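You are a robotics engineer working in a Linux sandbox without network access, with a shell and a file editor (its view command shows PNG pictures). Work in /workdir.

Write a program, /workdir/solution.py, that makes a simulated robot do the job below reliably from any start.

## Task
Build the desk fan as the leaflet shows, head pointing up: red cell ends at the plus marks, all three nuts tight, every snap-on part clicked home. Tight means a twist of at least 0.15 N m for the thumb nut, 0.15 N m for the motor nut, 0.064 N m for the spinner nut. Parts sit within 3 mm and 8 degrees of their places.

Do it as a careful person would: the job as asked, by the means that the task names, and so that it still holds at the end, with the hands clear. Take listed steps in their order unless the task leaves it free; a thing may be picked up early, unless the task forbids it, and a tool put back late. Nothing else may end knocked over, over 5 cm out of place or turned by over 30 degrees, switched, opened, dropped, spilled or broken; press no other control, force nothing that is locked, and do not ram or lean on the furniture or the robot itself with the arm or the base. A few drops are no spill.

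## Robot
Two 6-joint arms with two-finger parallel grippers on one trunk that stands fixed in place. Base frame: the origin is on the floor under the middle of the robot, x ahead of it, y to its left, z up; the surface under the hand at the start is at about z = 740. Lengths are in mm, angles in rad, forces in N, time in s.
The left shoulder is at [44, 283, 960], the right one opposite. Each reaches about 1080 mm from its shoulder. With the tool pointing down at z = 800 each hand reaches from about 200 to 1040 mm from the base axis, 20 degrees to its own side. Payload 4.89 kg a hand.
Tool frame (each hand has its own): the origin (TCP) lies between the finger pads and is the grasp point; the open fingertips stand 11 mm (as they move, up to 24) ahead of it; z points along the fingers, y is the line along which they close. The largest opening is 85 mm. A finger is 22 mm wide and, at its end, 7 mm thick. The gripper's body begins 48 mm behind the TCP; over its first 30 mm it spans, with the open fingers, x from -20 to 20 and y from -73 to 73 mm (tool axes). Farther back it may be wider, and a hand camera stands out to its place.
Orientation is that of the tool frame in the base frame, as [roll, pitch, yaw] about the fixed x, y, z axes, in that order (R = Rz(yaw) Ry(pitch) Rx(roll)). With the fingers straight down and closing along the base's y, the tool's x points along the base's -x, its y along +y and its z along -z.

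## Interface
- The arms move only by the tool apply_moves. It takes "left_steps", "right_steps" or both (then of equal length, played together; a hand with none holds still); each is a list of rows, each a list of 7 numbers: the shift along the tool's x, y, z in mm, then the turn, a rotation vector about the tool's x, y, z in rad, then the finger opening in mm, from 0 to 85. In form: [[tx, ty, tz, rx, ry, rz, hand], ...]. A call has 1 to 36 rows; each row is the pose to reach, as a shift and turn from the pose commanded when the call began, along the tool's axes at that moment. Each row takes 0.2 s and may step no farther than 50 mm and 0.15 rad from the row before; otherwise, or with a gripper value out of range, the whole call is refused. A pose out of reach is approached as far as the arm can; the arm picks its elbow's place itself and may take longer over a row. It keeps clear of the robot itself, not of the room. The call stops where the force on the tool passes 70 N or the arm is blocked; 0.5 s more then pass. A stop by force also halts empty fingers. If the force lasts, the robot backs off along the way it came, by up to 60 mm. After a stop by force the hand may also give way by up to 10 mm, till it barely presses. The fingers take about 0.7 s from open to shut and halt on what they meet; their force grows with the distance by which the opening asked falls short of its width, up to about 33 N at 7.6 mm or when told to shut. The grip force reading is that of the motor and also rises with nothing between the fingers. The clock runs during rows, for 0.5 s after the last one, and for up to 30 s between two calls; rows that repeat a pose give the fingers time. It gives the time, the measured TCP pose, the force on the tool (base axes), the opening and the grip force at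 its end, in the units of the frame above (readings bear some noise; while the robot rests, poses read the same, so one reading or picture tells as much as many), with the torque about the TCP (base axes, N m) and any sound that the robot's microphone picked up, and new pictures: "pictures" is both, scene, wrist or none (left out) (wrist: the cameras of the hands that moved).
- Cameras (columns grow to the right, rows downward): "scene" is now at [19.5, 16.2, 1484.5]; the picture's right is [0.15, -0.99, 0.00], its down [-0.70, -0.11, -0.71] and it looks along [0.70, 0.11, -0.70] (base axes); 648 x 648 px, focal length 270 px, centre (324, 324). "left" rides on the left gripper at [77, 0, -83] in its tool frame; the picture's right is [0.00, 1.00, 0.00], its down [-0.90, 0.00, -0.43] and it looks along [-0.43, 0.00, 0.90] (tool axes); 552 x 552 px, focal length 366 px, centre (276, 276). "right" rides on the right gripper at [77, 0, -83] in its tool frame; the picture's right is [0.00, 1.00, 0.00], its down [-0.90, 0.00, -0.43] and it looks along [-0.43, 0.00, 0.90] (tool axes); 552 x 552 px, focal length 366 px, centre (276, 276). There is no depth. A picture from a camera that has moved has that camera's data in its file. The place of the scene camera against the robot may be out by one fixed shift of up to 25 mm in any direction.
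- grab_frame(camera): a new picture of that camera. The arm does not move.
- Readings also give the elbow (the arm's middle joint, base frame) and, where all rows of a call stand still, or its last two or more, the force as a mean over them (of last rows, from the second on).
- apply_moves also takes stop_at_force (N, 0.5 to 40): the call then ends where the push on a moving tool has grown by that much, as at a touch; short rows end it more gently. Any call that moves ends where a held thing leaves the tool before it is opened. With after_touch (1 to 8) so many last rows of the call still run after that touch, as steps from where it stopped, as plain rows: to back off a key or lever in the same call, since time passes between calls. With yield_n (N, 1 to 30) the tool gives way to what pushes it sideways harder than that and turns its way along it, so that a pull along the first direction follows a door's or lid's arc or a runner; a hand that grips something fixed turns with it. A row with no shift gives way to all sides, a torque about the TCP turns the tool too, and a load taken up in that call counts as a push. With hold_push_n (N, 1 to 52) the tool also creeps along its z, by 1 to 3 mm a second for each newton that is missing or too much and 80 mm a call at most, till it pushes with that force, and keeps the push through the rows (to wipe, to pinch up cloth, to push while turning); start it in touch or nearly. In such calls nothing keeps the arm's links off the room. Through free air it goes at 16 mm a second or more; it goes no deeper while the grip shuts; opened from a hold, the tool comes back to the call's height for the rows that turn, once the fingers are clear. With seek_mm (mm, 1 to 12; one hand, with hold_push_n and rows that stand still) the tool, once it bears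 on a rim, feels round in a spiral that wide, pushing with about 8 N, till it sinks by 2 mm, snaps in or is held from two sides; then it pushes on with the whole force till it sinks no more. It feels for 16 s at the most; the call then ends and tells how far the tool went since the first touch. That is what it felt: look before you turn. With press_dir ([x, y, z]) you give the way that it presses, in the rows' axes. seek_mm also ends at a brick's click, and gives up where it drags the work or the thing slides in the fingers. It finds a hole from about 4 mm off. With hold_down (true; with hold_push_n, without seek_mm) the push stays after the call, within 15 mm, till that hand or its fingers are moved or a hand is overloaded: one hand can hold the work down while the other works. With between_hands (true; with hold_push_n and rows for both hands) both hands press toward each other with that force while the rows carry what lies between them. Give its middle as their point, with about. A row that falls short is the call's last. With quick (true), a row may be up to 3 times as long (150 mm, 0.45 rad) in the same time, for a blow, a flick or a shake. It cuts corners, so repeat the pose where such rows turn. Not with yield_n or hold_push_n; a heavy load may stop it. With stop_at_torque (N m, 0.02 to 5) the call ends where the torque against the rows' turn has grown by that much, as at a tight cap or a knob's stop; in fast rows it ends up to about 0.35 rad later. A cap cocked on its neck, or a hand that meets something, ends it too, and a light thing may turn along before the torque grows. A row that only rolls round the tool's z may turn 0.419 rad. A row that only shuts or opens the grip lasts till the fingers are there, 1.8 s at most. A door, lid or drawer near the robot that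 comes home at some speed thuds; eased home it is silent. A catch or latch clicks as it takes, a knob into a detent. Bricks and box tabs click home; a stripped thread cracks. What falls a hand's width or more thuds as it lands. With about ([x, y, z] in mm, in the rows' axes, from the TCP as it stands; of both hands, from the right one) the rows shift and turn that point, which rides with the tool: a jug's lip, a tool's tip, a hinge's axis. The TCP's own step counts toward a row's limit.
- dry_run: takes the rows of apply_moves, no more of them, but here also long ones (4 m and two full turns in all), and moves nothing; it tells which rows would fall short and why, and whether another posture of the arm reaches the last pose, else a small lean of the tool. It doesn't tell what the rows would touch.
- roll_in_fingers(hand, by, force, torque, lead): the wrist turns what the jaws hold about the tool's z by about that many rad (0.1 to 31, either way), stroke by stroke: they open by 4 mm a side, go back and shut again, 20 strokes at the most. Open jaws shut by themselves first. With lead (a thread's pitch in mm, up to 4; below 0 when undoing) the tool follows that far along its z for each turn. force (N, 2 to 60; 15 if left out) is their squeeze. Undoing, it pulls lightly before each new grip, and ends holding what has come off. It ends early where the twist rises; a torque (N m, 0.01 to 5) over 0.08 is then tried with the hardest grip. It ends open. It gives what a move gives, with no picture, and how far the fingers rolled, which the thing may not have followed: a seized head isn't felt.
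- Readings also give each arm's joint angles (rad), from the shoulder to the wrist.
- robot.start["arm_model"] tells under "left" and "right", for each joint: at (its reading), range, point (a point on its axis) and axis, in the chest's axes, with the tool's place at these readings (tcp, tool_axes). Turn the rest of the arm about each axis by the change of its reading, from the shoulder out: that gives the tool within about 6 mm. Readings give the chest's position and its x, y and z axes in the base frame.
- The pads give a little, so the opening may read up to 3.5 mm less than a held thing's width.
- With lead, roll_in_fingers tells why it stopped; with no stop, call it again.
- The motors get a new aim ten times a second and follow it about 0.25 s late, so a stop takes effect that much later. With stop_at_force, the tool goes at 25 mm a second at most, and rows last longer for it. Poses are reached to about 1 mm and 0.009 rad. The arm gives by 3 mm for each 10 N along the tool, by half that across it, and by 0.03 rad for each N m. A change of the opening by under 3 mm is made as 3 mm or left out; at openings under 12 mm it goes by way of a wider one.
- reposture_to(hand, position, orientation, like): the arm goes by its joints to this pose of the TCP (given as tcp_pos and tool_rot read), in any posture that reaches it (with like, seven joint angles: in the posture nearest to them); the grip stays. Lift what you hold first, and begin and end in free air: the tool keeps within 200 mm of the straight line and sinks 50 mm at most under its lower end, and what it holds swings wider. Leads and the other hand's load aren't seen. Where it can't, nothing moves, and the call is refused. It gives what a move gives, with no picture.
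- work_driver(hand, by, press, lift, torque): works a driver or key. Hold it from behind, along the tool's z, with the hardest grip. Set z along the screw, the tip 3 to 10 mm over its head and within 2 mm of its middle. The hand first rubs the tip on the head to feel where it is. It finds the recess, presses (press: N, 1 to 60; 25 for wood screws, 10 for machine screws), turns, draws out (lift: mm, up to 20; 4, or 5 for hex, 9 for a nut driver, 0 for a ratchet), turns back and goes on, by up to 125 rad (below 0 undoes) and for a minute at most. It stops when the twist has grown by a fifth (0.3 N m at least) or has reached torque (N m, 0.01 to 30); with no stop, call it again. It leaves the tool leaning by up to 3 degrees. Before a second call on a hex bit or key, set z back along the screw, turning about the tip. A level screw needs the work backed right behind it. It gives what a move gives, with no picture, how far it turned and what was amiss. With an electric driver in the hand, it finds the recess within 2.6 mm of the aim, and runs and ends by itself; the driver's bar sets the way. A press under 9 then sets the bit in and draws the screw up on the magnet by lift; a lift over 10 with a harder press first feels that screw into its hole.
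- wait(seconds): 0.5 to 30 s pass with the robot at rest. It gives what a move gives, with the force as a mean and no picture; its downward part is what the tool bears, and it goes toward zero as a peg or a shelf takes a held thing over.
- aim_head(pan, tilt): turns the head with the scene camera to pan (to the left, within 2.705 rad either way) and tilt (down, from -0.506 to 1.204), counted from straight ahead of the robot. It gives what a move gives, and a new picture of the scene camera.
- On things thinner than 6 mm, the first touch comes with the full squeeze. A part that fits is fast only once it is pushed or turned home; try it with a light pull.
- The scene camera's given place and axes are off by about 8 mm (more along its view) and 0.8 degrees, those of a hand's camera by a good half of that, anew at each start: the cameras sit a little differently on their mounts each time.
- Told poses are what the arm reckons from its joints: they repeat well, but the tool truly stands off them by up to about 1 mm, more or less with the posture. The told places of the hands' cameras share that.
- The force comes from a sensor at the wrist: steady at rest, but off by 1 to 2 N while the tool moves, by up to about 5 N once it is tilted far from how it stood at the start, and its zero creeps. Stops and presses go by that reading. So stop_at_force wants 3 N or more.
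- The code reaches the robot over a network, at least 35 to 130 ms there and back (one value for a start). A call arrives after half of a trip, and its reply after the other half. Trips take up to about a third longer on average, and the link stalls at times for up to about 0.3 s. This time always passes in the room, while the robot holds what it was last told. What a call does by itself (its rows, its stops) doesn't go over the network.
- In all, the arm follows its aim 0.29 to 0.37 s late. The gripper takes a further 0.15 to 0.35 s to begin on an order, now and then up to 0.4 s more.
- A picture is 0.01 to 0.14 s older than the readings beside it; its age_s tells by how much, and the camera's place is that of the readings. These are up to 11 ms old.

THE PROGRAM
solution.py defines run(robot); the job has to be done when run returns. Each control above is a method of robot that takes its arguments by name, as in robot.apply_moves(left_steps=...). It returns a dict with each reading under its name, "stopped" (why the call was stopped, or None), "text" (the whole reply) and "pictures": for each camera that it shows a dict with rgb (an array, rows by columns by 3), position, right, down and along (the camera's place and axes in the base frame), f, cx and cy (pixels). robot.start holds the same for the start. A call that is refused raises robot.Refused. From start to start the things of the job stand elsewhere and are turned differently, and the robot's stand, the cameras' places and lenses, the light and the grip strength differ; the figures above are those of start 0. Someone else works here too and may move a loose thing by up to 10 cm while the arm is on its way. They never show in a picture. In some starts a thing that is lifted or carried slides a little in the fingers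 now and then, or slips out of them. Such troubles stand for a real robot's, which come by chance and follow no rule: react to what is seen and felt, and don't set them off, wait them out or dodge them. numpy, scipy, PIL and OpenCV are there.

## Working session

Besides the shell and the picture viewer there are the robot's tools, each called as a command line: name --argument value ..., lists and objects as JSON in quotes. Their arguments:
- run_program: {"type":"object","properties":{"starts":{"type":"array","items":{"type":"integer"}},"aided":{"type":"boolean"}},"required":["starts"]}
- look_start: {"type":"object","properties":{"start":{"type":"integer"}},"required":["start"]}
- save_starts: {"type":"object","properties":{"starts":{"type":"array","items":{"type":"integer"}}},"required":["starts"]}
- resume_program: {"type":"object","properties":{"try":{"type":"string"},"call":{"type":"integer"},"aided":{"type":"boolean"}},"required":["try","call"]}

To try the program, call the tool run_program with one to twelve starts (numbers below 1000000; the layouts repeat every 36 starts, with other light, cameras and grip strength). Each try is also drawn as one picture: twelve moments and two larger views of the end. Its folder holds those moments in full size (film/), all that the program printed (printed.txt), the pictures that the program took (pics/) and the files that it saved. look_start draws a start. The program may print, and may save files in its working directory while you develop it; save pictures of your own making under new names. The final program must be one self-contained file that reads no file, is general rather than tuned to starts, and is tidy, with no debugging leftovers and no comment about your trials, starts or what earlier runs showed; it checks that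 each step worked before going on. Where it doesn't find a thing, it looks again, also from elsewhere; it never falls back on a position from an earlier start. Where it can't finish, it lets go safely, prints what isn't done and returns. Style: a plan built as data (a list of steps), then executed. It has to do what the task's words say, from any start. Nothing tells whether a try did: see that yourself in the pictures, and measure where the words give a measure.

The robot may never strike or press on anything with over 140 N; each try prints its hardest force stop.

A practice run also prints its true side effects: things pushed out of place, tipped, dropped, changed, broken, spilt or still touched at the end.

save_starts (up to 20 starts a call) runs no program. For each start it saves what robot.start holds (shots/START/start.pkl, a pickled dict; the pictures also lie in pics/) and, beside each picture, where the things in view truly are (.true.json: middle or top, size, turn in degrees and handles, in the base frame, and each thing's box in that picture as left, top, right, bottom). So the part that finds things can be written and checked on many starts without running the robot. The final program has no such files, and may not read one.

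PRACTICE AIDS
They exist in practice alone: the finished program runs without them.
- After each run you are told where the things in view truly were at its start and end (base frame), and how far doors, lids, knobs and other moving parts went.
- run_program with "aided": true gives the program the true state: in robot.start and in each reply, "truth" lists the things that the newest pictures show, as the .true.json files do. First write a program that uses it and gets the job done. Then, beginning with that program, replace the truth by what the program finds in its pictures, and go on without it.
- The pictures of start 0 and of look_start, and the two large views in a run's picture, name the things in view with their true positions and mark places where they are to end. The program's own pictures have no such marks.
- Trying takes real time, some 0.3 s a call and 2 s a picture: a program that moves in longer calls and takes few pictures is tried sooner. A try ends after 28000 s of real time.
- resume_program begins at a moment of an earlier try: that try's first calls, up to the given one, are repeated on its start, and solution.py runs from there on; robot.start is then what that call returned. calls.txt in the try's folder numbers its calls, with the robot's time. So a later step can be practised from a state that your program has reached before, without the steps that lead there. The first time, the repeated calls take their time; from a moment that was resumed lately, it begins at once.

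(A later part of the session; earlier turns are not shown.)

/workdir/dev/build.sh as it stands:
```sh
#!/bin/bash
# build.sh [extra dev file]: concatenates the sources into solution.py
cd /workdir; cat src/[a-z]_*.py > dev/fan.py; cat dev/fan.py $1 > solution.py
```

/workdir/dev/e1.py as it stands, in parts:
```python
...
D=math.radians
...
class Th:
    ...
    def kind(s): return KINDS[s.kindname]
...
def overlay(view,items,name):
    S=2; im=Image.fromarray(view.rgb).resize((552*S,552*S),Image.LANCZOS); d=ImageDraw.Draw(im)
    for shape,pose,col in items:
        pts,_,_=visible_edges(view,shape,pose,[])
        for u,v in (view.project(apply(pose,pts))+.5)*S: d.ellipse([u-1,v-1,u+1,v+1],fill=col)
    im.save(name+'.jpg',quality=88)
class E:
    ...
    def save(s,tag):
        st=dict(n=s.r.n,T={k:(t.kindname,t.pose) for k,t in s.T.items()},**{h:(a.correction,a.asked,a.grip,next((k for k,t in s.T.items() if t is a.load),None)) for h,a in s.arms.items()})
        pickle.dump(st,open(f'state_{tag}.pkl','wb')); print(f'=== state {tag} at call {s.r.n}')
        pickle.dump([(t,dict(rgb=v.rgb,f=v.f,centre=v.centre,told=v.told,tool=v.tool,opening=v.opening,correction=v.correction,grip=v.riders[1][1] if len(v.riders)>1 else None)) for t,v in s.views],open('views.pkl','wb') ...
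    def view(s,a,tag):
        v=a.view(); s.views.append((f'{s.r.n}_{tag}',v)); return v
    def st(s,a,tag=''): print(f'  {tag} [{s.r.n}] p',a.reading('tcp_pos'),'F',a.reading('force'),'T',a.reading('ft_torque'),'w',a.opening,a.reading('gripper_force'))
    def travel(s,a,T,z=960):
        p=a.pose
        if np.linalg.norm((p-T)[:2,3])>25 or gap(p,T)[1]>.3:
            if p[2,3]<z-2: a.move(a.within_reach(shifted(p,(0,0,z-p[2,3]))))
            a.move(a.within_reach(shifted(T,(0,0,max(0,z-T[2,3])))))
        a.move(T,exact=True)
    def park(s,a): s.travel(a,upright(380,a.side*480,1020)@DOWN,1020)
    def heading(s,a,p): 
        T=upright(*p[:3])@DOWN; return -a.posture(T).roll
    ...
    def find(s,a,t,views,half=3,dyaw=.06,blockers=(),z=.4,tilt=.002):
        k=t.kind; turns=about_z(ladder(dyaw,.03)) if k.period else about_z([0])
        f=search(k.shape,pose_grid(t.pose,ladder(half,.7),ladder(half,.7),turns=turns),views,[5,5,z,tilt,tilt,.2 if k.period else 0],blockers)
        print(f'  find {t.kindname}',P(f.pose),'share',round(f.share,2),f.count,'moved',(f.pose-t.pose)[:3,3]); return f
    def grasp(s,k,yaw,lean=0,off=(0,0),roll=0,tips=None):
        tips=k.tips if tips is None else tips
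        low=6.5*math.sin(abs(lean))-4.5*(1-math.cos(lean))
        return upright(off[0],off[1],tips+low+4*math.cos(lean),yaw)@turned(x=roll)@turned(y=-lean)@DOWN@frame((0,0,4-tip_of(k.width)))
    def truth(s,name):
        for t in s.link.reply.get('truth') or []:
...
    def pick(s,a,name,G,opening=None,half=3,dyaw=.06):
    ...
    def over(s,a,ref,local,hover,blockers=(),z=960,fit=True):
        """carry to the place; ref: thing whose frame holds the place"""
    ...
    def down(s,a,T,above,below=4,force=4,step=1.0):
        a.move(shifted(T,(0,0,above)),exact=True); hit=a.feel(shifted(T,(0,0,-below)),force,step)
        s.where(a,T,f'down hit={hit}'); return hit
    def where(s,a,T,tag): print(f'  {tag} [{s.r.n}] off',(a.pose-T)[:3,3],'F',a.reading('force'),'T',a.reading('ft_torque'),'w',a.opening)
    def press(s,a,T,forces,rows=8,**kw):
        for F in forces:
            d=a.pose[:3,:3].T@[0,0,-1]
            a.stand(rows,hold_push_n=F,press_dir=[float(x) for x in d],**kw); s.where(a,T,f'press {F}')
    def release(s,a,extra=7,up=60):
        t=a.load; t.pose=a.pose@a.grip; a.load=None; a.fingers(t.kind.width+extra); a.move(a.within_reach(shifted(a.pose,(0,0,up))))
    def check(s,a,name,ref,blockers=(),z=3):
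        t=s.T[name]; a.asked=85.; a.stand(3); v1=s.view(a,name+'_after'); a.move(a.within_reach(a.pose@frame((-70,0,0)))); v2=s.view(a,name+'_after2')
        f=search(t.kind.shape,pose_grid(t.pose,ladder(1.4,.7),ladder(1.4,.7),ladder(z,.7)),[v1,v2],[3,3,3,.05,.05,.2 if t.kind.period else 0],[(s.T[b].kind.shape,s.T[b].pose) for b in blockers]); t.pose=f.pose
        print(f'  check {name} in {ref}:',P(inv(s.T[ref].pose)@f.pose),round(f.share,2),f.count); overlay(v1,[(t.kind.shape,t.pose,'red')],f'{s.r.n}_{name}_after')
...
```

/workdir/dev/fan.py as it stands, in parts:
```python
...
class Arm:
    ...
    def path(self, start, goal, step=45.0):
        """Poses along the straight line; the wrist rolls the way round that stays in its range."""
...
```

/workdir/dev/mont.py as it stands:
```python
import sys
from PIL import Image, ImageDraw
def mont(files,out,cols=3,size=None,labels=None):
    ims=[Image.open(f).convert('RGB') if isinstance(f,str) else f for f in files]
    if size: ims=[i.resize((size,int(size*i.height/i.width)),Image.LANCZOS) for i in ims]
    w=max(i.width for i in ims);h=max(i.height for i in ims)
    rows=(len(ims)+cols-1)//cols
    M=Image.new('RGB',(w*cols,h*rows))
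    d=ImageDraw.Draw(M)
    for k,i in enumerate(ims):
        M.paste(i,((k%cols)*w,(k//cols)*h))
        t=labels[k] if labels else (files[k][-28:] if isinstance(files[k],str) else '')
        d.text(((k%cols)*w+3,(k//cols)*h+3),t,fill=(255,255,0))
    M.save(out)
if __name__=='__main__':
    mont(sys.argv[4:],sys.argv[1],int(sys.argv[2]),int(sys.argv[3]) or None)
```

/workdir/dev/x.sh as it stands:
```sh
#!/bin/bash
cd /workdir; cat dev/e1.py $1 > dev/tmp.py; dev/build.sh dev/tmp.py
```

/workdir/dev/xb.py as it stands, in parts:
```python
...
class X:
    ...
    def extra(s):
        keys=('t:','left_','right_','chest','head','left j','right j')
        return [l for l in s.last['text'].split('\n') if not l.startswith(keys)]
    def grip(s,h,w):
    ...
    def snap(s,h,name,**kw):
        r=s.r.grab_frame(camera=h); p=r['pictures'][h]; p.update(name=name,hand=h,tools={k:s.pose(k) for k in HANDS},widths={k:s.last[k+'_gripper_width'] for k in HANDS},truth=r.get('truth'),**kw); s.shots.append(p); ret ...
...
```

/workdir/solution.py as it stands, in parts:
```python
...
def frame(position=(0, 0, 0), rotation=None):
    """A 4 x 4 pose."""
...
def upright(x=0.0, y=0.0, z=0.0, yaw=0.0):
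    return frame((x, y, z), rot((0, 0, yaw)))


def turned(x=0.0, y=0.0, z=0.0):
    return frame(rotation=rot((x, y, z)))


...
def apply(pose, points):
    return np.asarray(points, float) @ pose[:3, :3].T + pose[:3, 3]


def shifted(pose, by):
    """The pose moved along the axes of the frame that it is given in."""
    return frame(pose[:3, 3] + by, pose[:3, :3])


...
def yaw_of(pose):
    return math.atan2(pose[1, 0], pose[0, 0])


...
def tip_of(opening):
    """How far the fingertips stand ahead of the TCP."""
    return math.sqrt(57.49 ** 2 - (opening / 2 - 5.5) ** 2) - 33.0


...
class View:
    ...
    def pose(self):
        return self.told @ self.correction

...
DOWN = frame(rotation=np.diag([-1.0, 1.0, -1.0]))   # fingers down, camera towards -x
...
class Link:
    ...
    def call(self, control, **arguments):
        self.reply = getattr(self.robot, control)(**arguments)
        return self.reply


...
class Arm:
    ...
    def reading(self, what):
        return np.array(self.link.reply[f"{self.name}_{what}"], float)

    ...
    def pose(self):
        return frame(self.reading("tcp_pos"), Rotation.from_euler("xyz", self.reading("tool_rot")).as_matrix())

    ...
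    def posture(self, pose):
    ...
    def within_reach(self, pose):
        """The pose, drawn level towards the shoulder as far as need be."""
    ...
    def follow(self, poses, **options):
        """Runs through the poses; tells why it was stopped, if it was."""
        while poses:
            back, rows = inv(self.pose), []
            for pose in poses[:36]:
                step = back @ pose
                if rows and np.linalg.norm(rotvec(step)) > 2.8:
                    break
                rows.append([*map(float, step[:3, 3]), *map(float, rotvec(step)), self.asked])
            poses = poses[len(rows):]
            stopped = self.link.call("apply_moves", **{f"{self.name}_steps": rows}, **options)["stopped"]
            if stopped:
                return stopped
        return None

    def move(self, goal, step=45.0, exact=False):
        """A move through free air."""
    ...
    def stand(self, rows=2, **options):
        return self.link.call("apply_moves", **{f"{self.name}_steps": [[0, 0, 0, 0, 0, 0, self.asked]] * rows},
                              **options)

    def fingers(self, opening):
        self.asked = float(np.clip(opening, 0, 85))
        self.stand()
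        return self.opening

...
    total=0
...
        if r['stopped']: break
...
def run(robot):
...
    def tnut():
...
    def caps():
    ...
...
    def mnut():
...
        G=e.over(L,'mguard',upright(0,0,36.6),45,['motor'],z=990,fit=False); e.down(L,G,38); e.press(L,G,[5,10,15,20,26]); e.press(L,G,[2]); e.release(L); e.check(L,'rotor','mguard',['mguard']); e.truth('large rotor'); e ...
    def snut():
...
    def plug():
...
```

```bash
cd /workdir
cat > dev/r4.py <<'EOF'
import traceback
def rollrows(a,by,rate):
    n=max(1,math.ceil(abs(by)/rate)); return [[0,0,0,0,0,by*k/n,a.asked] for k in range(1,n+1)]
def screw(e,a,width,stop,goal,push,sign=1,maxturn=60,rate=.3):
    total=0
    def wind(to):
        a.fingers(width+9); by=a.posture(a.pose).roll-to
        e.link.call('apply_moves',**{a.name+'_steps':rollrows(a,by,.41)}); a.fingers(0)
    while total<maxturn:
        r0=a.posture(a.pose).roll; by=r0+sign*2.7
        r=e.link.call('apply_moves',**{a.name+'_steps':rollrows(a,by,rate)},hold_push_n=push,stop_at_torque=stop)
        total+=abs(r0-a.posture(a.pose).roll); e.st(a,f'stroke total {total:.1f} t {r["t"]}')
        if r['stopped']: break
        wind(sign*2.7)
    wind(sign*1.5); a.stand(6,hold_push_n=12); e.st(a,'regripped')
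    for i in range(30):
        e.link.call('apply_moves',**{a.name+'_steps':rollrows(a,sign*.1,.1)},hold_push_n=12)
        tz=a.reading('ft_torque')[2]; print('    roll',round(a.posture(a.pose).roll,3),'Tz',tz,'z',a.pose[2,3],a.reading('force'))
        if abs(tz)>goal: break
    a.load=None; a.fingers(width+12); a.move(shifted(a.pose,(0,0,60)))
def locate(e,a,name,blockers=(),z=110):
    t=e.T[name]; c=t.pose[:3,3]; h=e.heading(a,c); a.asked=85.; vs=[]
    top=upright(c[0],c[1],c[2]+z,h)
    for T in (top@DOWN,top@frame((-60,0,20))@turned(z=1.2)@DOWN):
        e.travel(a,a.within_reach(T),c[2]+z); vs.append(e.view(a,name+'_loc'))
    f=e.find(a,t,vs,7,.12,[(e.T[b].kind.shape,e.T[b].pose) for b in blockers],z=2,tilt=.02); t.pose=f.pose; overlay(vs[0],[(t.kind.shape,t.pose,'red')],f'{e.r.n}_{name}_loc')
def tip_pose(p,out,lean):
    """shut fingertip on point p; the hand leans towards the direction out, its camera on that side"""
    yaw=math.atan2(-out[1],-out[0]); low=6.5*math.sin(lean)-4.5*(1-math.cos(lean))
    return upright(p[0],p[1],p[2]+low,yaw)@turned(y=-lean)@DOWN@frame((-6.5*(lean>0.05),0,-tip_of(0)))
def both(e,spots,forces=(8,14,20,26)):
    Ts={}
    for a,(p,out,lean) in spots.items():
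        Ts[a]=tip_pose(p,out,lean); a.asked=0.; e.travel(a,a.within_reach(shifted(Ts[a],(0,0,30))),1010); print(a.name,'posture',a.posture(Ts[a]).stretch,a.posture(Ts[a]).roll)
    for a in spots: e.down(a,Ts[a],9,force=3)
    A,B=list(spots)
    for a,b in ((A,B),(B,A)):
        e.press(b,Ts[b],[4],rows=5)
        for F in forces: e.press(a,Ts[a],[F]); e.where(b,Ts[b],'   other')
        e.press(a,Ts[a],[2]); e.press(b,Ts[b],[2],rows=5)
    for a in spots: a.move(a.within_reach(shifted(a.pose,(0,0,30))))
    for a in spots: e.park(a)
def run(robot):
    e=E(robot,'/workdir/runs/008_start3/state_tnut_on.pkl'); L,R,T=e.L,e.R,e.T
    def tnut():
        screw(e,L,30,.1,.28,6); locate(e,L,'yoke',z=140); e.truth('thumb nut'); e.truth('round fan base'); e.park(L)
    def mguard():
        locate(e,R,'yoke',z=140); t=T['mguard']; e.pick(R,'mguard',e.grasp(t.kind,D(90)),opening=52)
        G=e.over(R,'yoke',upright(0,0,33.5),62,z=960,fit=False); e.down(R,G,18); e.press(R,G,[5,12]); e.press(R,G,[2]); e.release(R,up=70); e.check(R,'mguard','yoke'); e.truth('motor guard')
    def cap(a,name,side):
        t=T[name]; best=min(((max(abs(a.posture(t.pose@e.grasp(t.kind,y)).roll),0),y) for y in (0,math.pi)))[1]
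        e.pick(a,name,e.grasp(t.kind,best),opening=53)
        G=e.over(a,'yoke',upright(side*86,0,72.8,best+(math.pi if side>0 else 0)),35,['mguard'],z=980); e.down(a,G,16,force=3); e.release(a); e.check(a,name,'yoke',['mguard']); e.truth('pivot cap'); e.park(a)
    def caps():
        cap(R,'cap2',1); cap(L,'cap1',-1); Y=T['yoke'].pose
        both(e,{L:(apply(Y,(-87,0,88.6)),-Y[:3,0],D(15)),R:(apply(Y,(87,0,88.6)),Y[:3,0],D(15))})
    def motor():
        locate(e,L,'mguard',z=125); e.truth('pivot cap'); e.truth('motor guard'); t=T['motor']; e.pick(L,'motor',e.grasp(t.kind,0))
        G=e.over(L,'mguard',upright(0,0,3),62,z=980); e.down(L,G,26); e.press(L,G,[5,12,20]); e.press(L,G,[2]); e.release(L,up=70); e.check(L,'motor','mguard',['mguard']); e.truth('large motor'); e.park(L)
    def mnut():
        t=T['mnut']; t.pose=upright(*t.pose[:3,3],yaw_of(T['mguard'].pose)); e.pick(R,'mnut',e.grasp(t.kind,D(90)))
        G=e.over(R,'mguard',upright(0,0,18.5),62,['motor'],z=990); e.down(R,G,14); e.press(R,G,[4,8]); e.save('mnut_on')
        screw(e,R,49,.1,.28,6); locate(e,R,'mguard',z=125); e.truth('motor nut'); e.truth('large motor'); e.park(R)
    def rotor():
        locate(e,L,'mguard',z=125); t=T['rotor']; e.pick(L,'rotor',e.grasp(t.kind,D(90)))
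        G=e.over(L,'mguard',upright(0,0,36.6),45,['motor'],z=990,fit=False); e.down(L,G,38); e.press(L,G,[5,10,15,20,26]); e.press(L,G,[2]); e.release(L); e.check(L,'rotor','mguard',['mguard']); e.truth('large rotor'); e.park(L)
    def snut():
        t=T['snut']; t.pose=upright(*t.pose[:3,3],yaw_of(T['mguard'].pose)); e.pick(R,'snut',e.grasp(t.kind,D(90)))
        G=e.over(R,'mguard',upright(0,0,58.2),28,['rotor'],z=990); e.down(R,G,16); e.press(R,G,[4,8]); e.save('snut_on')
        screw(e,R,25,.04,.12,4,maxturn=45,rate=.2); e.check(R,'rotor','mguard',['mguard']); e.truth('spinner nut'); e.truth('large rotor')
    def dguard():
        locate(e,R,'mguard',['rotor'],z=135); t=T['dguard']; e.pick(R,'dguard',e.grasp(t.kind,D(90)))
        G=e.over(R,'mguard',upright(0,0,53.9),40,z=1000,fit=False); e.down(R,G,12); e.press(R,G,[5,10,15,20,26]); e.press(R,G,[2]); e.release(R); e.check(R,'dguard','mguard'); e.truth('domed guard'); e.park(R)
    def rivets():
        for name,side in (('rivet1',-1),('rivet2',1)):
            t=T[name]; L.asked=85.; e.travel(L,L.within_reach(upright(*t.pose[:2,3],900)@DOWN),990)
            c=[x['centre'] for x in e.r.grab_frame(camera='left')['truth'] if x['name']=='guard rivet' and x['centre'][2]<790]; print(c)
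            c=min(c,key=lambda c:np.linalg.norm(c[:2]-t.pose[:2,3])); t.pose=upright(c[0],c[1],740,yaw_of(T['dguard'].pose)+D(80))
            e.pick(L,name,e.grasp(t.kind,0,lean=D(12)*(side>0),off=(side*4.5,0)))
            G=e.over(L,'dguard',upright(0,side*83.15,-2.8,D(90)),30,z=1000); e.down(L,G,14,force=3); e.release(L,up=45); e.check(L,name,'dguard',['dguard']); e.truth('guard rivet')
        e.park(L); e.save('rivets_set'); Y=T['dguard'].pose
        both(e,{L:(apply(Y,(0,-83.15,17.9)),(-.5,.87),D(25)),R:(apply(Y,(0,83.15,17.9)),(-.17,-.98),D(25))})
    def plug():
        locate(e,R,'dguard',z=110); e.truth('guard rivet'); t=T['plug']; t.pose=upright(*t.pose[:3,3],yaw_of(T['dguard'].pose)); e.pick(R,'plug',e.grasp(t.kind,D(90)))
        G=e.over(R,'dguard',upright(0,0,29),25,z=1010); e.down(R,G,12); e.press(R,G,[5,10,15,20,26]); e.press(R,G,[2]); e.release(R); e.check(R,'plug','dguard'); e.truth('hub plug')
    for f in (tnut,mguard,caps,motor,mnut,rotor,snut,dguard,rivets,plug):
        try: f()
        except Exception: traceback.print_exc(file=sys.stdout); break
        e.save(f.__name__)
EOF
sed -i "s/if not l.startswith(keys)/if not l.startswith(keys)/; s/if t\['name'\]==name: print('   truth',t)/if t['name']==name: print('   truth',name,t['centre'],t['yaw'],t['tilt'],t['foot_top_z'])/" dev/e1.py; dev/x.sh dev/r4.py; python3 -m py_compile solution.py
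```

```text
(no output)
```

resume_program --try "008_start3" --call 407 --aided true

```text
start 3: the program ran to its end; ended at 1321 s after 546 calls; force stops 0; side effects: none; picture: runs/010_start3/film.png
truly, at the start (base frame, mm): round fan base middle [723.0, 22.0, 772.0], turned -96.0 degrees; steel ballast middle [585.0, 93.0, 750.0], turned -92.0 degrees; long cell middle [612.0, 552.0, 749.0], turned 144.0 degrees; long cell middle [693.0, 486.0, 749.0], turned -98.0 degrees; fan yoke middle [777.0, 219.0, 781.0], turned -88.0 degrees; motor guard middle [668.0, -173.0, 769.0], turned -90.0 degrees; large motor middle [846.0, 103.0, 774.0], turned 22.0 degrees; large rotor middle [829.0, 448.0, 751.0], turned -87.0 degrees; domed guard middle [853.0, -406.0, 759.0], turned -101.0 degrees; speed board middle [932.0, 25.0, 755.0], turned -66.0 degrees; base deck middle [648.0, 216.0, 750.0], turned -86.0 degrees; speed knob middle [941.0, 297.0, 747.0], turned -5.0 degrees; thumb nut middle [598.0, -38.0, 748.0], turned -137.0 degrees; pivot cap middle [876.0, 205.0, 748.0], turned 56.0 degrees; pivot cap middle [866.0, -229.0, 748.0], turned -153.0 degrees; motor nut middle [834.0, -118.0, 749.0], turned -6.0 degrees
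truly, at the end (base frame, mm): round fan base middle [726.0, 21.0, 772.0], turned -99.0 degrees; fan yoke middle [726.0, 22.0, 823.0], turned -100.0 degrees; motor guard middle [726.0, 22.0, 845.0], turned -100.0 degrees; large rotor middle [724.0, 23.0, 864.0], turned 61.0 degrees; domed guard middle [726.0, 22.0, 889.0], turned -100.0 degrees; base deck middle [726.0, 21.0, 776.0], turned -99.0 degrees; speed knob middle [683.0, 28.0, 781.0], turned -99.0 degrees; pivot cap middle [741.0, 106.0, 866.0], turned -99.0 degrees; pivot cap middle [711.0, -63.0, 865.0], turned -100.0 degrees; guard rivet middle [945.0, 150.0, 751.0], turned -24.0 degrees; guard rivet middle [850.0, 276.0, 751.0], turned -47.0 degrees; cell holder middle [642.0, 380.0, 750.0], turned -87.0 degrees; leaflet middle [1092.0, 102.0, 873.0], turned -89.0 degrees
0.398 Tz 0.08 z 897.8 [ 0.7  0.1 11.3]
    roll -0.496 Tz 0.07 z 897.8 [-0.3  0.3 12.1]
    roll -0.597 Tz 0.07 z 897.8 [-0.3 -0.2 13.9]
    roll -0.697 Tz 0.06 z 897.9 [ 0.6  0.1 12.2]
    roll -0.798 Tz 0.08 z 897.8 [ 0.   0.6 12. ]
    roll -0.901 Tz 0.09 z 897.8 [ 0.4 -0.3 12.3]
    roll -0.997 Tz 0.08 z 897.7 [-1.1  0.1 12. ]
    roll -1.095 Tz 0.09 z 897.8 [ 0.   0.2 11.6]
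    roll -1.198 Tz 0.08 z 897.7 [-0.9  0.3 11.6]
    roll -1.297 Tz 0.07 z 897.7 [-1.2  0.3 11.8]
    roll -1.399 Tz 0.1 z 897.7 [-0.9  0.4 11.9]
    roll -1.499 Tz 0.1 z 897.6 [-1.2  0.9 11.6]
  check rotor in mguard: (-0.19,1.79,37.70) yaw 0.6 tilt 0.87 0.24 307
   truth large rotor [724.0, 23.0, 864.0] 61.0 1 [851.0, 876.0]
=== state snut at call 892
  find mguard (726.74,21.92,815.17) yaw -100.4 tilt 0.23 share 0.76 431 moved [ 0.94  0.05 -0.37]
  find dguard (853.50,-405.25,739.95) yaw -101.3 tilt 0.03 share 0.92 259 moved [ 0.    0.35 -0.05]
  gripped [915] p [ 854.4 -404.7  793.1] F [-0.3  0.5  0.3] T [-0.07 -0.04  0.02] w 35.6 31.4
  lifted [916] p [ 853.1 -404.9  853. ] F [-0.4  0.2 -0.3] T [-0.03 -0.07  0.03] w 35.6 32.1
  in hand [0.01 0.78 0.03] [ 0.73 -2.69  0.22] share 0.79 201 spread [0.04 0.04 0.06]
   [931] apply_moves stopped in row 16 (right hand): the force on the tool changed by as much as was asked; the commanded pose now lies on the row's line, as far along as the tool got
  down hit=True [931] off [-0.32  0.13  0.64] F [-0.2  0.3  1. ] T [-0.04 -0.05  0.03] w 35.6
  press 5 [932] off [-0.32  0.13  0.54] F [-0.3 -0.1  4.6] T [-0.05  0.02  0.03] w 35.6
  press 10 [933] off [-0.32  0.23  0.54] F [-1.   0.   8.8] T [-0.14  0.05  0.03] w 35.6
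  press 15 [934] off [-0.02  0.33  0.44] F [-1.7 -0.7 13.9] T [-0.15  0.09  0.06] w 35.6
  press 20 [935] off [-0.02  0.43  0.34] F [-0.6 -1.  18.6] T [-0.06 -0.05  0.04] w 35.6
  press 26 [936] off [-0.12  0.43 -0.56] F [-1.5 -1.8 26.2] T [-0.07  0.05  0.05] w 35.6
  press 2 [937] off [-0.62  0.73 -0.36] F [ 0.  -0.4  0.9] T [ 0.11 -0.05  0.03] w 35.6
  check dguard in mguard: (-0.16,-0.75,54.63) yaw 0.0 tilt 0.22 0.76 473
   truth domed guard [726.0, 22.0, 889.0] -100.0 0 [870.0, 908.0]
=== state dguard at call 948
[]
Traceback (most recent call last):
  File "solution.py", line 968, in run
    try: f()
         ~^^
  File "solution.py", line 959, in rivets
    c=min(c,key=lambda c:np.linalg.norm(c[:2]-t.pose[:2,3])); t.pose=upright(c[0],c[1],740,yaw_of(T['dguard'].pose)+D(80))
ValueError: min() iterable argument is empty
```

```bash
cd /workdir; sed -e 's/: the force on the tool changed by as much as was asked; the commanded pose now lies on the row.s line, as far along as the tool got/ F/' runs/010*/printed.txt | cut -c1-220
```

```text
  stroke total 3.0 t 520.4 [408] p [725.1  22.1 826.8] F [-1.5  0.3  6. ] T [-0.04  0.05  0.01] w 29.5 31.4
  stroke total 8.4 t 532.5 [412] p [724.6  22.2 823.4] F [-1.3 -0.3  6.4] T [0.05 0.12 0.01] w 29.9 32.3
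  stroke total 13.8 t 544.3 [416] p [724.8  22.3 819.9] F [-1.3  0.6  6.8] T [0.09 0.08 0.03] w 29.2 31.8
  stroke total 19.2 t 555.6 [420] p [724.8  22.1 816. ] F [-1.5  0.6  6.5] T [0.09 0.1  0.  ] w 29.5 32.2
   [424] apply_moves stopped in row 4 (left hand): the torque grew by the amount asked; the commanded pose is now the measured one
  stroke total 19.8 t 564.0 [424] p [724.7  22.2 813. ] F [ 1.3 -0.3  0.5] T [-0.08  0.   -0.01] w 29.5 31.7
  regripped [428] p [724.8  22.1 813.1] F [-2.8  1.3 12.5] T [ 0.07  0.1  -0.03] w 29.5 31.0
    roll 1.402 Tz 0.02 z 813.1 [-2.9  1.3 12.2]
    roll 1.303 Tz 0.01 z 813.1 [-2.5  1.3 12.3]
    roll 1.205 Tz 0.0 z 813.0 [-1.8  1.1 10.2]
    roll 1.103 Tz 0.04 z 813.0 [-2.6  1.3 12.2]
    roll 1.004 Tz 0.09 z 813.0 [-1.7 -1.1 12.1]
    roll 0.905 Tz 0.12 z 813.0 [-2.  -1.1 12.5]
    roll 0.805 Tz 0.18 z 813.0 [-1.5 -1.5 12.4]
    roll 0.708 Tz 0.23 z 813.0 [-1.9 -1.5 11.9]
    roll 0.608 Tz 0.26 z 813.0 [-1.7 -1.3 11.8]
    roll 0.512 Tz 0.27 z 813.0 [-1.6 -1.3 12.5]
    roll 0.409 Tz 0.31 z 813.0 [-2.3 -1.3 12.3]
  find yoke (725.09,21.21,781.87) yaw -100.3 tilt 0.15 share 0.71 397 moved [ 0.47 -1.32  0.16]
   truth thumb nut [725.0, 22.0, 801.0] 113.0 0 [793.0, 809.0]
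   truth round fan base [725.0, 22.0, 772.0] -98.0 0 [740.0, 805.0]
=== state tnut at call 457
  find yoke (725.50,22.11,782.31) yaw -100.1 tilt 0.26 share 0.66 375 moved [0.41 0.9  0.44]
  find mguard (668.75,-172.79,739.88) yaw -90.5 tilt 0.16 share 0.93 312 moved [-0.07 -0.09  0.32]
  gripped [480] p [ 669.2 -172.2  774.3] F [-0.4  0.5  0. ] T [-0.07 -0.08  0.01] w 38.9 31.6
  lifted [481] p [ 668.3 -172.9  834.4] F [ 0.   0.7 -0.8] T [-0.09  0.   -0.01] w 38.9 31.4
  in hand [0.34 0.4  0.12] [0.94 9.47 5.25] share 0.84 91 spread [0.07 0.08 0.06]
   [496] apply_moves stopped in row 23 (right hand) F
  down hit=True [496] off [ 0.34  0.52 -0.25] F [0.  0.1 0.2] T [-0.06  0.05  0.01] w 38.9
  press 5 [497] off [ 0.34  0.62 -0.35] F [-0.7  0.3  3.4] T [-0.16  0.04  0.01] w 38.9
  press 12 [498] off [ 0.44  0.82 -0.45] F [-2.3 -0.5 12.7] T [-0.26  0.19  0.02] w 38.9
  press 2 [499] off [ 0.34  0.82 -0.25] F [0.  0.9 2.1] T [-0.15  0.02  0.01] w 38.9
  check mguard in yoke: (-0.40,0.19,33.16) yaw 0.2 tilt 0.22 0.85 534
   truth motor guard [725.0, 22.0, 845.0] -100.0 0 [816.0, 874.0]
=== state mguard at call 505
  find cap (866.06,-228.01,740.48) yaw -153.4 tilt 0.03 share 1.0 54 moved [0.06 0.99 0.48]
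  gripped [517] p [ 866.5 -227.7  772.7] F [-0.5  0.2 -0.1] T [-0.02 -0.07 -0.01] w 41.0 31.6
  lifted [518] p [ 865.1 -228.   832.3] F [-0.2  0.5 -0.8] T [-0.05 -0.01 -0.01] w 41.0 31.7
  in hand [-0.34 -0.23  0.16] [-1.01 10.11  4.85] share 0.63 44 spread [0.24 0.18 0.24]
  find yoke (725.75,22.24,782.49) yaw -99.9 tilt 0.21 share 0.85 125 moved [0.25 0.13 0.18]
   [533] apply_moves stopped in row 19 (right hand) F
  down hit=True [533] off [-0.29 -0.41  0.95] F [-0.1  0.   1.4] T [-0.02 -0.02  0.02] w 41.0
  check cap2 in yoke: (85.51,-0.45,75.67) yaw -0.2 tilt 1.71 0.76 106
   truth pivot cap [876.0, 205.0, 748.0] 56.0 0 [740.0, 757.0]
   truth pivot cap [711.0, -62.0, 866.0] -100.0 0 [857.0, 874.0]
  find cap (875.10,204.77,739.96) yaw 55.9 tilt 0.03 share 1.0 54 moved [-0.6  -0.23 -0.04]
  gripped [557] p [875.5 205.4 771.9] F [0. 0. 0.] T [ 0.01 -0.02  0.  ] w 41.0 32.0
  lifted [558] p [874.4 204.2 831.7] F [ 0.1  0.  -0.1] T [ 0.01  0.01 -0.03] w 41.0 31.8
  in hand [-0.73  2.06  0.14] [-0.62  2.45  6.5 ] share 0.68 46 spread [0.24 0.14 0.25]
  find yoke (725.56,22.62,782.60) yaw -100.0 tilt 0.19 share 0.76 124 moved [-0.19  0.38  0.1 ]
   [573] apply_moves stopped in row 14 (left hand) F
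  down hit=True [573] off [0.13 0.17 5.28] F [-0.1  0.7  1.4] T [-0.02 -0.09  0.01] w 41.0
  check cap1 in yoke: (-84.71,-2.39,80.95) yaw 0.6 tilt 0.69 0.53 106
   truth pivot cap [736.0, 105.0, 868.0] -106.0 13 [855.0, 881.0]
   truth pivot cap [710.0, -63.0, 866.0] -100.0 0 [857.0, 874.0]
left posture 646.1227128650853 -1.5831176424644784
right posture 613.4003748886315 1.1408909974098542
   [596] apply_moves stopped in row 8 (left hand) F
  down hit=True [596] off [0.5  0.84 5.42] F [0.  1.2 3.4] T [ 0.12 -0.06 -0.01] w 0.0
   [600] apply_moves stopped in row 11 (right hand) F
  down hit=True [600] off [-0.14 -0.35  1.96] F [-0.3  0.5  0.6] T [-0.07 -0.06  0.  ] w 0.0
  press 4 [601] off [ 0.46 -0.25  1.46] F [-0.8 -0.4  3.6] T [-0.12 -0.05  0.01] w 0.0
  press 8 [602] off [1.2  1.24 5.02] F [-0.4  2.5  7.8] T [ 0.15 -0.01 -0.05] w 0.0
     other [602] off [0.26 0.25 2.16] F [-0.4  0.6  4.3] T [-0.05 -0.04  0.  ] w 0.0
  press 14 [603] off [1.8  1.94 4.42] F [-0.5  3.7 15. ] T [ 0.11 -0.08 -0.01] w 0.0
     other [603] off [ 0.26 -0.05  2.66] F [-0.3  0.4  5.6] T [-0.1  -0.05  0.  ] w 0.0
  press 20 [604] off [2.4  2.44 3.22] F [ 0.  6. 20.] T [ 0.18 -0.06 -0.02] w 0.0
     other [604] off [ 0.46 -0.05  3.66] F [0.1 0.7 7.2] T [-0.13 -0.01 -0.03] w 0.0
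  press 26 [605] off [2.8  2.94 2.22] F [ 0.7  8.4 25.7] T [ 0.24 -0.12 -0.03] w 0.0
     other [605] off [0.56 0.65 4.66] F [0.2 0.5 9.2] T [-0.09 -0.02  0.02] w 0.0
  press 2 [606] off [0.7  0.74 5.42] F [0.8 0.4 2.6] T [ 0.01  0.02 -0.02] w 0.0
  press 2 [607] off [0.36 0.05 1.96] F [-1.   0.3  3.2] T [-0.1  -0.13 -0.01] w 0.0
  press 4 [608] off [0.9  0.64 5.32] F [0.5 1.  4.1] T [ 0.01 -0.01  0.  ] w 0.0
  press 8 [609] off [ 0.56 -0.15  1.66] F [-1.1 -0.2  8.1] T [-0.14 -0.09  0.  ] w 0.0
     other [609] off [0.8  0.44 5.62] F [0.6 0.4 4.4] T [ 0.02  0.03 -0.03] w 0.0
  press 14 [610] off [ 0.86 -0.45  0.66] F [-1.9 -1.8 12.9] T [-0.29 -0.07  0.02] w 0.0
     other [610] off [0.8  0.34 6.42] F [0.3 0.3 5.7] T [ 0.01 -0.01  0.  ] w 0.0
   [611] apply_moves heard: snap
  press 20 [611] off [ 1.26 -1.55 -1.04] F [-2.8 -5.6 19.5] T [-0.32  0.02  0.05] w 0.0
     other [611] off [1.   0.24 7.82] F [0.7 0.  8. ] T [ 0.02  0.01 -0.01] w 0.0
  press 26 [612] off [ 0.96 -2.85 -2.84] F [-3.  -7.5 24.7] T [-0.46 -0.01  0.05] w 0.0
     other [612] off [1.   0.34 9.52] F [ 0.6  0.9 10.4] T [ 0.01 -0.01 -0.01] w 0.0
  press 2 [613] off [ 0.56 -0.15  0.26] F [-0.8 -0.1  3.2] T [-0.05 -0.1   0.  ] w 0.0
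  press 2 [614] off [0.7  0.14 6.52] F [0.1 0.2 1.2] T [ 0.04 -0.04  0.  ] w 0.0
=== state caps at call 626
  find mguard (725.42,20.64,814.26) yaw -100.3 tilt 0.31 share 0.81 612 moved [-0.21 -1.77 -1.21]
   truth pivot cap [737.0, 104.0, 868.0] -107.0 12 [856.0, 881.0]
   truth pivot cap [710.0, -63.0, 865.0] -100.0 0 [856.0, 873.0]
   truth motor guard [725.0, 21.0, 845.0] -100.0 0 [816.0, 874.0]
  find motor (846.39,103.08,739.90) yaw 22.3 tilt 0.05 share 0.89 90 moved [-0.31  0.08 -0.1 ]
  gripped [649] p [846.3 103.5 786.4] F [-0.1 -0.4  0. ] T [0.04 0.03 0.02] w 24.1 31.5
  lifted [650] p [845.7 103.2 846.8] F [-0.1 -0.4 -0.9] T [ 0.07 -0.03 -0.01] w 24.1 31.3
  in hand [0.3  0.67 0.03] [1.42 5.08 0.06] share 0.91 72 spread [0.12 0.12 0.17]
  find mguard (726.23,21.76,814.61) yaw -100.1 tilt 0.12 share 0.87 516 moved [0.81 1.12 0.35]
   [665] apply_moves stopped in row 29 (left hand) F
  down hit=True [665] off [ 0.13 -0.04  0.97] F [0.1 0.3 1.2] T [-0.01  0.    0.  ] w 24.1
  press 5 [666] off [ 0.23 -0.04  0.87] F [-0.2  0.3  4.5] T [0.05 0.03 0.01] w 24.1
  press 12 [667] off [ 0.53 -0.14  0.77] F [-1.5  0.8 10.5] T [0.14 0.06 0.01] w 24.1
  press 20 [668] off [ 0.63 -0.04  0.57] F [-2.5 -1.  17.9] T [0.11 0.15 0.02] w 24.1
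  press 2 [669] off [ 0.53 -0.04  0.87] F [-0.1  0.4  0.6] T [0.   0.02 0.  ] w 24.1
  check motor in mguard: (0.73,0.74,2.29) yaw -0.5 tilt 0.27 0.86 146
   truth large motor [726.0, 22.0, 853.0] -101.0 0 [819.0, 887.0]
=== state motor at call 680
  find mnut (834.68,-117.52,739.80) yaw -100.1 tilt 0.01 share 0.95 113 moved [-0.02  0.68 -0.2 ]
  gripped [693] p [ 834.5 -117.7  766.4] F [-0.5  0.3  0.6] T [-0.03 -0.08 -0.01] w 48.2 31.6
  lifted [694] p [ 834.8 -117.2  825.9] F [ 0.2 -0.2 -0.5] T [0.06 0.04 0.01] w 48.2 31.8
  in hand [-0.29  0.48 -0.41] [10.03 -9.48 -0.  ] share 0.65 97 spread [0.15 0.07 0.14]
  find mguard (725.89,22.63,815.38) yaw -100.0 tilt 0.07 share 0.78 470 moved [-0.34  0.87  0.77]
   [709] apply_moves stopped in row 14 (right hand) F
  down hit=True [709] off [ 0.26 -0.53  4.53] F [-0.8  0.7  0.6] T [-0.13 -0.08  0.03] w 48.2
  press 4 [710] off [ 0.26 -0.53  4.53] F [-1.3  0.   4.9] T [-0.08 -0.07  0.02] w 48.2
  press 8 [711] off [ 0.36 -0.43  4.43] F [-2.1 -0.1  8.1] T [-0.17 -0.03  0.03] w 48.2
=== state mnut_on at call 711
  stroke total 2.1 t 952.0 [712] p [725.5  21.6 863.9] F [-1.5  0.   4.5] T [-0.07 -0.04  0.06] w 48.2 31.7
  stroke total 7.5 t 965.5 [716] p [725.5  21.8 859.7] F [-1.   1.8  3.8] T [-0.01 -0.06  0.03] w 49.0 31.5
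   [720] apply_moves stopped in row 19 (right hand): the torque grew by the amount asked; the commanded pose is now the measured one
  stroke total 12.7 t 977.4 [720] p [725.4  21.9 856.3] F [0.4 0.6 0. ] T [ 0.    0.01 -0.16] w 49.0 32.3
  regripped [724] p [725.9  22.4 856.6] F [-2.6 -0.2 10.7] T [-0.16  0.07  0.  ] w 49.0 32.3
    roll 1.416 Tz 0.3 z 856.7 [-2.7 -0.3 11.5]
  find mguard (726.19,23.11,814.98) yaw -101.7 tilt 0.38 share 0.52 567 moved [ 0.3   0.48 -0.4 ]
   truth motor nut [726.0, 22.0, 843.0] -20.0 0 [834.0, 852.0]
   truth large motor [726.0, 22.0, 853.0] -102.0 0 [819.0, 887.0]
=== state mnut at call 743
  find mguard (726.63,22.05,814.45) yaw -101.6 tilt 0.22 share 0.66 612 moved [ 0.44 -1.06 -0.53]
  find rotor (826.47,448.19,739.58) yaw -87.4 tilt 0.04 share 0.98 168 moved [ 0.07 -0.21 -0.42]
  gripped [766] p [826.2 447.8 777.6] F [-0.2 -0.2  0.5] T [ 0.03 -0.02  0.01] w 26.6 31.8
  lifted [767] p [826.7 448.4 838.8] F [-0.5  0.  -0.1] T [ 0.   -0.08 -0.02] w 26.6 31.6
  in hand [-0.46 -0.09  0.05] [ 2.37 -3.09  5.75] share 0.88 121 spread [0.07 0.05 0.09]
   [783] apply_moves stopped in row 4 (left hand) F
  down hit=True [783] off [-0.    0.41  1.08] F [0.1 0.7 1.3] T [-0.04 -0.02  0.  ] w 26.6
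  press 5 [784] off [ 0.1  -0.09  1.08] F [-0.8  0.9  4. ] T [ 0.01  0.   -0.01] w 26.6
  press 10 [785] off [ 0.2  -0.09  0.98] F [-1.4  1.5  9.9] T [-0.02  0.08  0.  ] w 26.6
  press 15 [786] off [ 0.6  -0.29  0.78] F [-2.4  2.1 15.1] T [0.04 0.1  0.  ] w 26.6
  press 20 [787] off [ 0.5  -0.49  0.58] F [-1.8  2.3 20.5] T [0.04 0.01 0.  ] w 26.6
  press 26 [788] off [ 0.7  -0.69  0.08] F [-2.9  1.3 26. ] T [0.   0.   0.01] w 26.3
  press 2 [789] off [ 0.4  -0.69  0.28] F [0.4 0.2 0.2] T [-0.03 -0.07 -0.01] w 26.3
  check rotor in mguard: (0.49,-0.14,37.88) yaw -0.1 tilt 1.54 0.83 310
   truth large rotor [729.0, 21.0, 864.0] -101.0 1 [851.0, 876.0]
=== state rotor at call 800
  find snut (655.67,-330.62,739.97) yaw -101.6 tilt 0.00 share 0.82 73 moved [ 0.17  0.38 -0.03]
  gripped [813] p [ 655.9 -330.8  766.4] F [-0.6  0.2  0.5] T [-0.02 -0.09  0.03] w 25.9 31.8
  lifted [814] p [ 655.4 -330.3  826.8] F [-0.5  0.3  0. ] T [-0.03 -0.06  0.  ] w 25.9 31.4
  in hand [0.36 0.48 0.26] [ 0.31  7.01 -0.  ] share 0.64 46 spread [0.18 0.08 0.2 ]
  find mguard (725.80,21.88,815.54) yaw -101.1 tilt 0.20 share 0.75 351 moved [-0.83 -0.17  1.09]
   [829] apply_moves stopped in row 13 (right hand) F
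  down hit=True [829] off [-0.07  0.5   7.57] F [0.  0.7 1.2] T [-0.1  -0.03  0.01] w 25.9
  press 4 [830] off [0.03 0.5  7.57] F [-0.5  0.   3.2] T [-0.05 -0.04  0.01] w 25.9
  press 8 [831] off [0.23 0.5  7.47] F [-0.9  0.   8.8] T [-0.11  0.05  0.01] w 25.9
=== state snut_on at call 831
  stroke total 2.1 t 1133.4 [832] p [725.3  21.8 907.6] F [-1.7 -0.6  4.3] T [-0.02  0.1   0.01] w 25.9 31.8
  stroke total 7.5 t 1147.4 [836] p [725.6  21.2 905.3] F [-0.8  0.4  4.6] T [-0.07 -0.03  0.03] w 25.6 31.7
  stroke total 12.9 t 1161.3 [840] p [725.6  21.7 903.1] F [-0.9  0.   2.9] T [0.04 0.05 0.04] w 25.6 32.4
  stroke total 18.3 t 1175.5 [844] p [725.7  21.4 901.1] F [-1.2 -1.   4.8] T [ 0.03 -0.08  0.04] w 25.9 31.6
  stroke total 23.7 t 1190.8 [848] p [726.   21.4 898.7] F [-0.6 -0.5  2.8] T [ 0.05 -0.04  0.03] w 24.8 31.7
   [852] apply_moves stopped in row 2 (right hand): the torque grew by the amount asked; the commanded pose is now the measured one
  stroke total 23.8 t 1198.3 [852] p [725.5  21.6 897.5] F [-0.6 -0.7  1.8] T [ 0.05  0.02 -0.04] w 25.6 32.5
  regripped [856] p [725.7  21.6 898.1] F [-2.  -0.6 12.1] T [-0.05  0.02  0.  ] w 25.6 31.9
    roll 1.403 Tz 0.07 z 898.1 [-1.9 -1.3 12. ]
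    roll 1.304 Tz 0.08 z 898.1 [-2.5 -0.5 12.2]
    roll 1.202 Tz 0.07 z 898.0 [-2.1 -1.1 11.7]
    roll 1.105 Tz 0.07 z 898.0 [-1.8 -0.7 11.9]
    roll 1.003 Tz 0.08 z 898.0 [-2.2 -1.1 12. ]
    roll 0.902 Tz 0.07 z 898.0 [-1.9 -1.4 12.3]
    roll 0.804 Tz 0.04 z 898.0 [-1.9 -1.1 12.1]
    roll 0.702 Tz 0.07 z 898.0 [-2.4 -0.2 11.6]
    roll 0.604 Tz 0.05 z 898.0 [-1.5 -0.3 12.1]
    roll 0.501 Tz 0.08 z 897.9 [-2.7 -0.9 12.3]
    roll 0.4 Tz 0.06 z 897.9 [-1.7 -0.9  9.9]
    roll 0.298 Tz 0.07 z 897.9 [-1.9 -0.6 12.5]
    roll 0.205 Tz 0.07 z 897.9 [ 0.1  0.  11.2]
    roll 0.103 Tz 0.06 z 897.9 [ 0.4  1.5 12. ]
    roll -0.002 Tz 0.06 z 897.9 [-0.2 -0.2 12. ]
    roll -0.101 Tz 0.07 z 897.9 [ 0.3  0.2 11.6]
    roll -0.2 Tz 0.06 z 897.8 [ 0.5 -0.1 12.1]
    roll -0.298 Tz 0.06 z 897.8 [ 0.4  0.2 11.9]
    roll -0.398 Tz 0.08 z 897.8 [ 0.7  0.1 11.3]
    roll -0.496 Tz 0.07 z 897.8 [-0.3  0.3 12.1]
    roll -0.597 Tz 0.07 z 897.8 [-0.3 -0.2 13.9]
    roll -0.697 Tz 0.06 z 897.9 [ 0.6  0.1 12.2]
    roll -0.798 Tz 0.08 z 897.8 [ 0.   0.6 12. ]
    roll -0.901 Tz 0.09 z 897.8 [ 0.4 -0.3 12.3]
    roll -0.997 Tz 0.08 z 897.7 [-1.1  0.1 12. ]
    roll -1.095 Tz 0.09 z 897.8 [ 0.   0.2 11.6]
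    roll -1.198 Tz 0.08 z 897.7 [-0.9  0.3 11.6]
    roll -1.297 Tz 0.07 z 897.7 [-1.2  0.3 11.8]
    roll -1.399 Tz 0.1 z 897.7 [-0.9  0.4 11.9]
    roll -1.499 Tz 0.1 z 897.6 [-1.2  0.9 11.6]
  check rotor in mguard: (-0.19,1.79,37.70) yaw 0.6 tilt 0.87 0.24 307
   truth large rotor [724.0, 23.0, 864.0] 61.0 1 [851.0, 876.0]
=== state snut at call 892
  find mguard (726.74,21.92,815.17) yaw -100.4 tilt 0.23 share 0.76 431 moved [ 0.94  0.05 -0.37]
  find dguard (853.50,-405.25,739.95) yaw -101.3 tilt 0.03 share 0.92 259 moved [ 0.    0.35 -0.05]
  gripped [915] p [ 854.4 -404.7  793.1] F [-0.3  0.5  0.3] T [-0.07 -0.04  0.02] w 35.6 31.4
  lifted [916] p [ 853.1 -404.9  853. ] F [-0.4  0.2 -0.3] T [-0.03 -0.07  0.03] w 35.6 32.1
  in hand [0.01 0.78 0.03] [ 0.73 -2.69  0.22] share 0.79 201 spread [0.04 0.04 0.06]
   [931] apply_moves stopped in row 16 (right hand) F
  down hit=True [931] off [-0.32  0.13  0.64] F [-0.2  0.3  1. ] T [-0.04 -0.05  0.03] w 35.6
  press 5 [932] off [-0.32  0.13  0.54] F [-0.3 -0.1  4.6] T [-0.05  0.02  0.03] w 35.6
  press 10 [933] off [-0.32  0.23  0.54] F [-1.   0.   8.8] T [-0.14  0.05  0.03] w 35.6
  press 15 [934] off [-0.02  0.33  0.44] F [-1.7 -0.7 13.9] T [-0.15  0.09  0.06] w 35.6
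  press 20 [935] off [-0.02  0.43  0.34] F [-0.6 -1.  18.6] T [-0.06 -0.05  0.04] w 35.6
  press 26 [936] off [-0.12  0.43 -0.56] F [-1.5 -1.8 26.2] T [-0.07  0.05  0.05] w 35.6
  press 2 [937] off [-0.62  0.73 -0.36] F [ 0.  -0.4  0.9] T [ 0.11 -0.05  0.03] w 35.6
  check dguard in mguard: (-0.16,-0.75,54.63) yaw 0.0 tilt 0.22 0.76 473
   truth domed guard [726.0, 22.0, 889.0] -100.0 0 [870.0, 908.0]
=== state dguard at call 948
[]
Traceback (most recent call last):
  File "solution.py", line 968, in run
    try: f()
         ~^^
  File "solution.py", line 959, in rivets
    c=min(c,key=lambda c:np.linalg.norm(c[:2]-t.pose[:2,3])); t.pose=upright(c[0],c[1],740,yaw_of(T['dguard'].pose)+D(80))
ValueError: min() iterable argument is empty
```

```bash
cd /workdir
python3 - <<'EOF'
import pickle,glob,numpy as np,sys
sys.path.insert(0,'/workdir/dev')
from mont import *
TT={}
for n in (0,1,2,4,5,6,7,8,9,10,11,12):
    T={}
    for tr in pickle.load(open(f'/workdir/runs/009_start{n}/truth.pkl','rb')):
        for t in tr or []: T[(t['name'],)+tuple(t['centre'])]=t
    TT[n]=list(T.values())
    b=[t for t in TT[n] if t['name']=='round fan base'][0]['centre']
    print(n,len(T),b[:2],[(t['name'][:7],[int(x) for x in np.array(t['centre'])-[b[0],b[1],740]],int(t['yaw']),t['tilt'])+((t['size'],) if n==0 else ()) for t in TT[n] if t['name'] in('leaflet','cell holder','guard rivet','long cell','hub plug','spinner nut')])
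pickle.dump(TT,open('/workdir/dev/truth9.pkl','wb'))
ims=[];lab=[]
for n in (0,1,2,4,5,6,7,8,9,10,11,12):
    V=pickle.load(open(f'/workdir/runs/009_start{n}/views.pkl','rb'))
    for i in (4,): ims.append(Image.fromarray(V[i][1]['rgb'])); lab.append(f'{n} {i}')
mont(ims,'/workdir/view/a.png',4,470,lab)
EOF
```

```text
0 21 [743.0, 121.0] [('long ce', [-86, 388, 17], 2, 0, [65.0, 18.0, 18.0]), ('long ce', [-91, 492, 9], -40, 0, [65.0, 18.0, 18.0]), ('spinner', [59, -205, 8], 82, 0, [25.0, 26.0, 17.0]), ('guard r', [-179, 303, 11], -18, 0, [13.0, 13.0, 22.0]), ('guard r', [-87, 434, 11], 65, 0, [13.0, 13.0, 22.0]), ('hub plu', [191, -56, 8], 12, 0, [38.0, 38.0, 17.0]), ('cell ho', [-84, 354, 10], -88, 0, [104.0, 84.0, 20.0])]
1 17 [639.0, 186.0] [('long ce', [-46, 511, 9], 115, 0), ('long ce', [-87, 427, 9], 0, 0), ('spinner', [-65, -401, 8], 88, 0)]
2 16 [708.0, -30.0] [('long ce', [-109, 486, 9], -178, 0), ('long ce', [29, 465, 9], 25, 0)]
4 16 [591.0, 130.0] [('long ce', [-139, 293, 9], 139, 108), ('long ce', [6, 448, 9], 99, 0)]
5 16 [747.0, 137.0] [('long ce', [-106, 442, 9], 118, 0), ('long ce', [-171, 329, 9], 91, 0)]
6 16 [770.0, 130.0] [('long ce', [14, 264, 9], -154, 36), ('long ce', [-163, 431, 9], 69, 0)]
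7 16 [667.0, 121.0] [('long ce', [-119, 510, 9], -168, 0), ('long ce', [-199, 315, 9], -179, 0)]
8 18 [735.0, 124.0] [('long ce', [-155, 466, 9], 22, 98), ('long ce', [-164, 343, 9], 103, 0), ('spinner', [42, -321, 8], -21, 0), ('hub plu', [181, -70, 8], 47, 0)]
9 16 [711.0, 140.0] [('long ce', [-92, 452, 9], 8, 0), ('long ce', [-68, 337, 17], 1, 0)]
10 16 [811.0, 19.0] [('long ce', [-54, 362, 14], -176, 8), ('long ce', [-205, 375, 9], -114, 0)]
11 17 [697.0, 85.0] [('long ce', [-68, 506, 9], -135, 0), ('long ce', [-155, 445, 9], 58, 0), ('spinner', [-103, -363, 8], 165, 0)]
12 17 [777.0, -30.0] [('long ce', [-128, 479, 9], 36, 0), ('long ce', [-167, 357, 9], -117, 0), ('spinner', [-145, -328, 8], 162, 0)]
```

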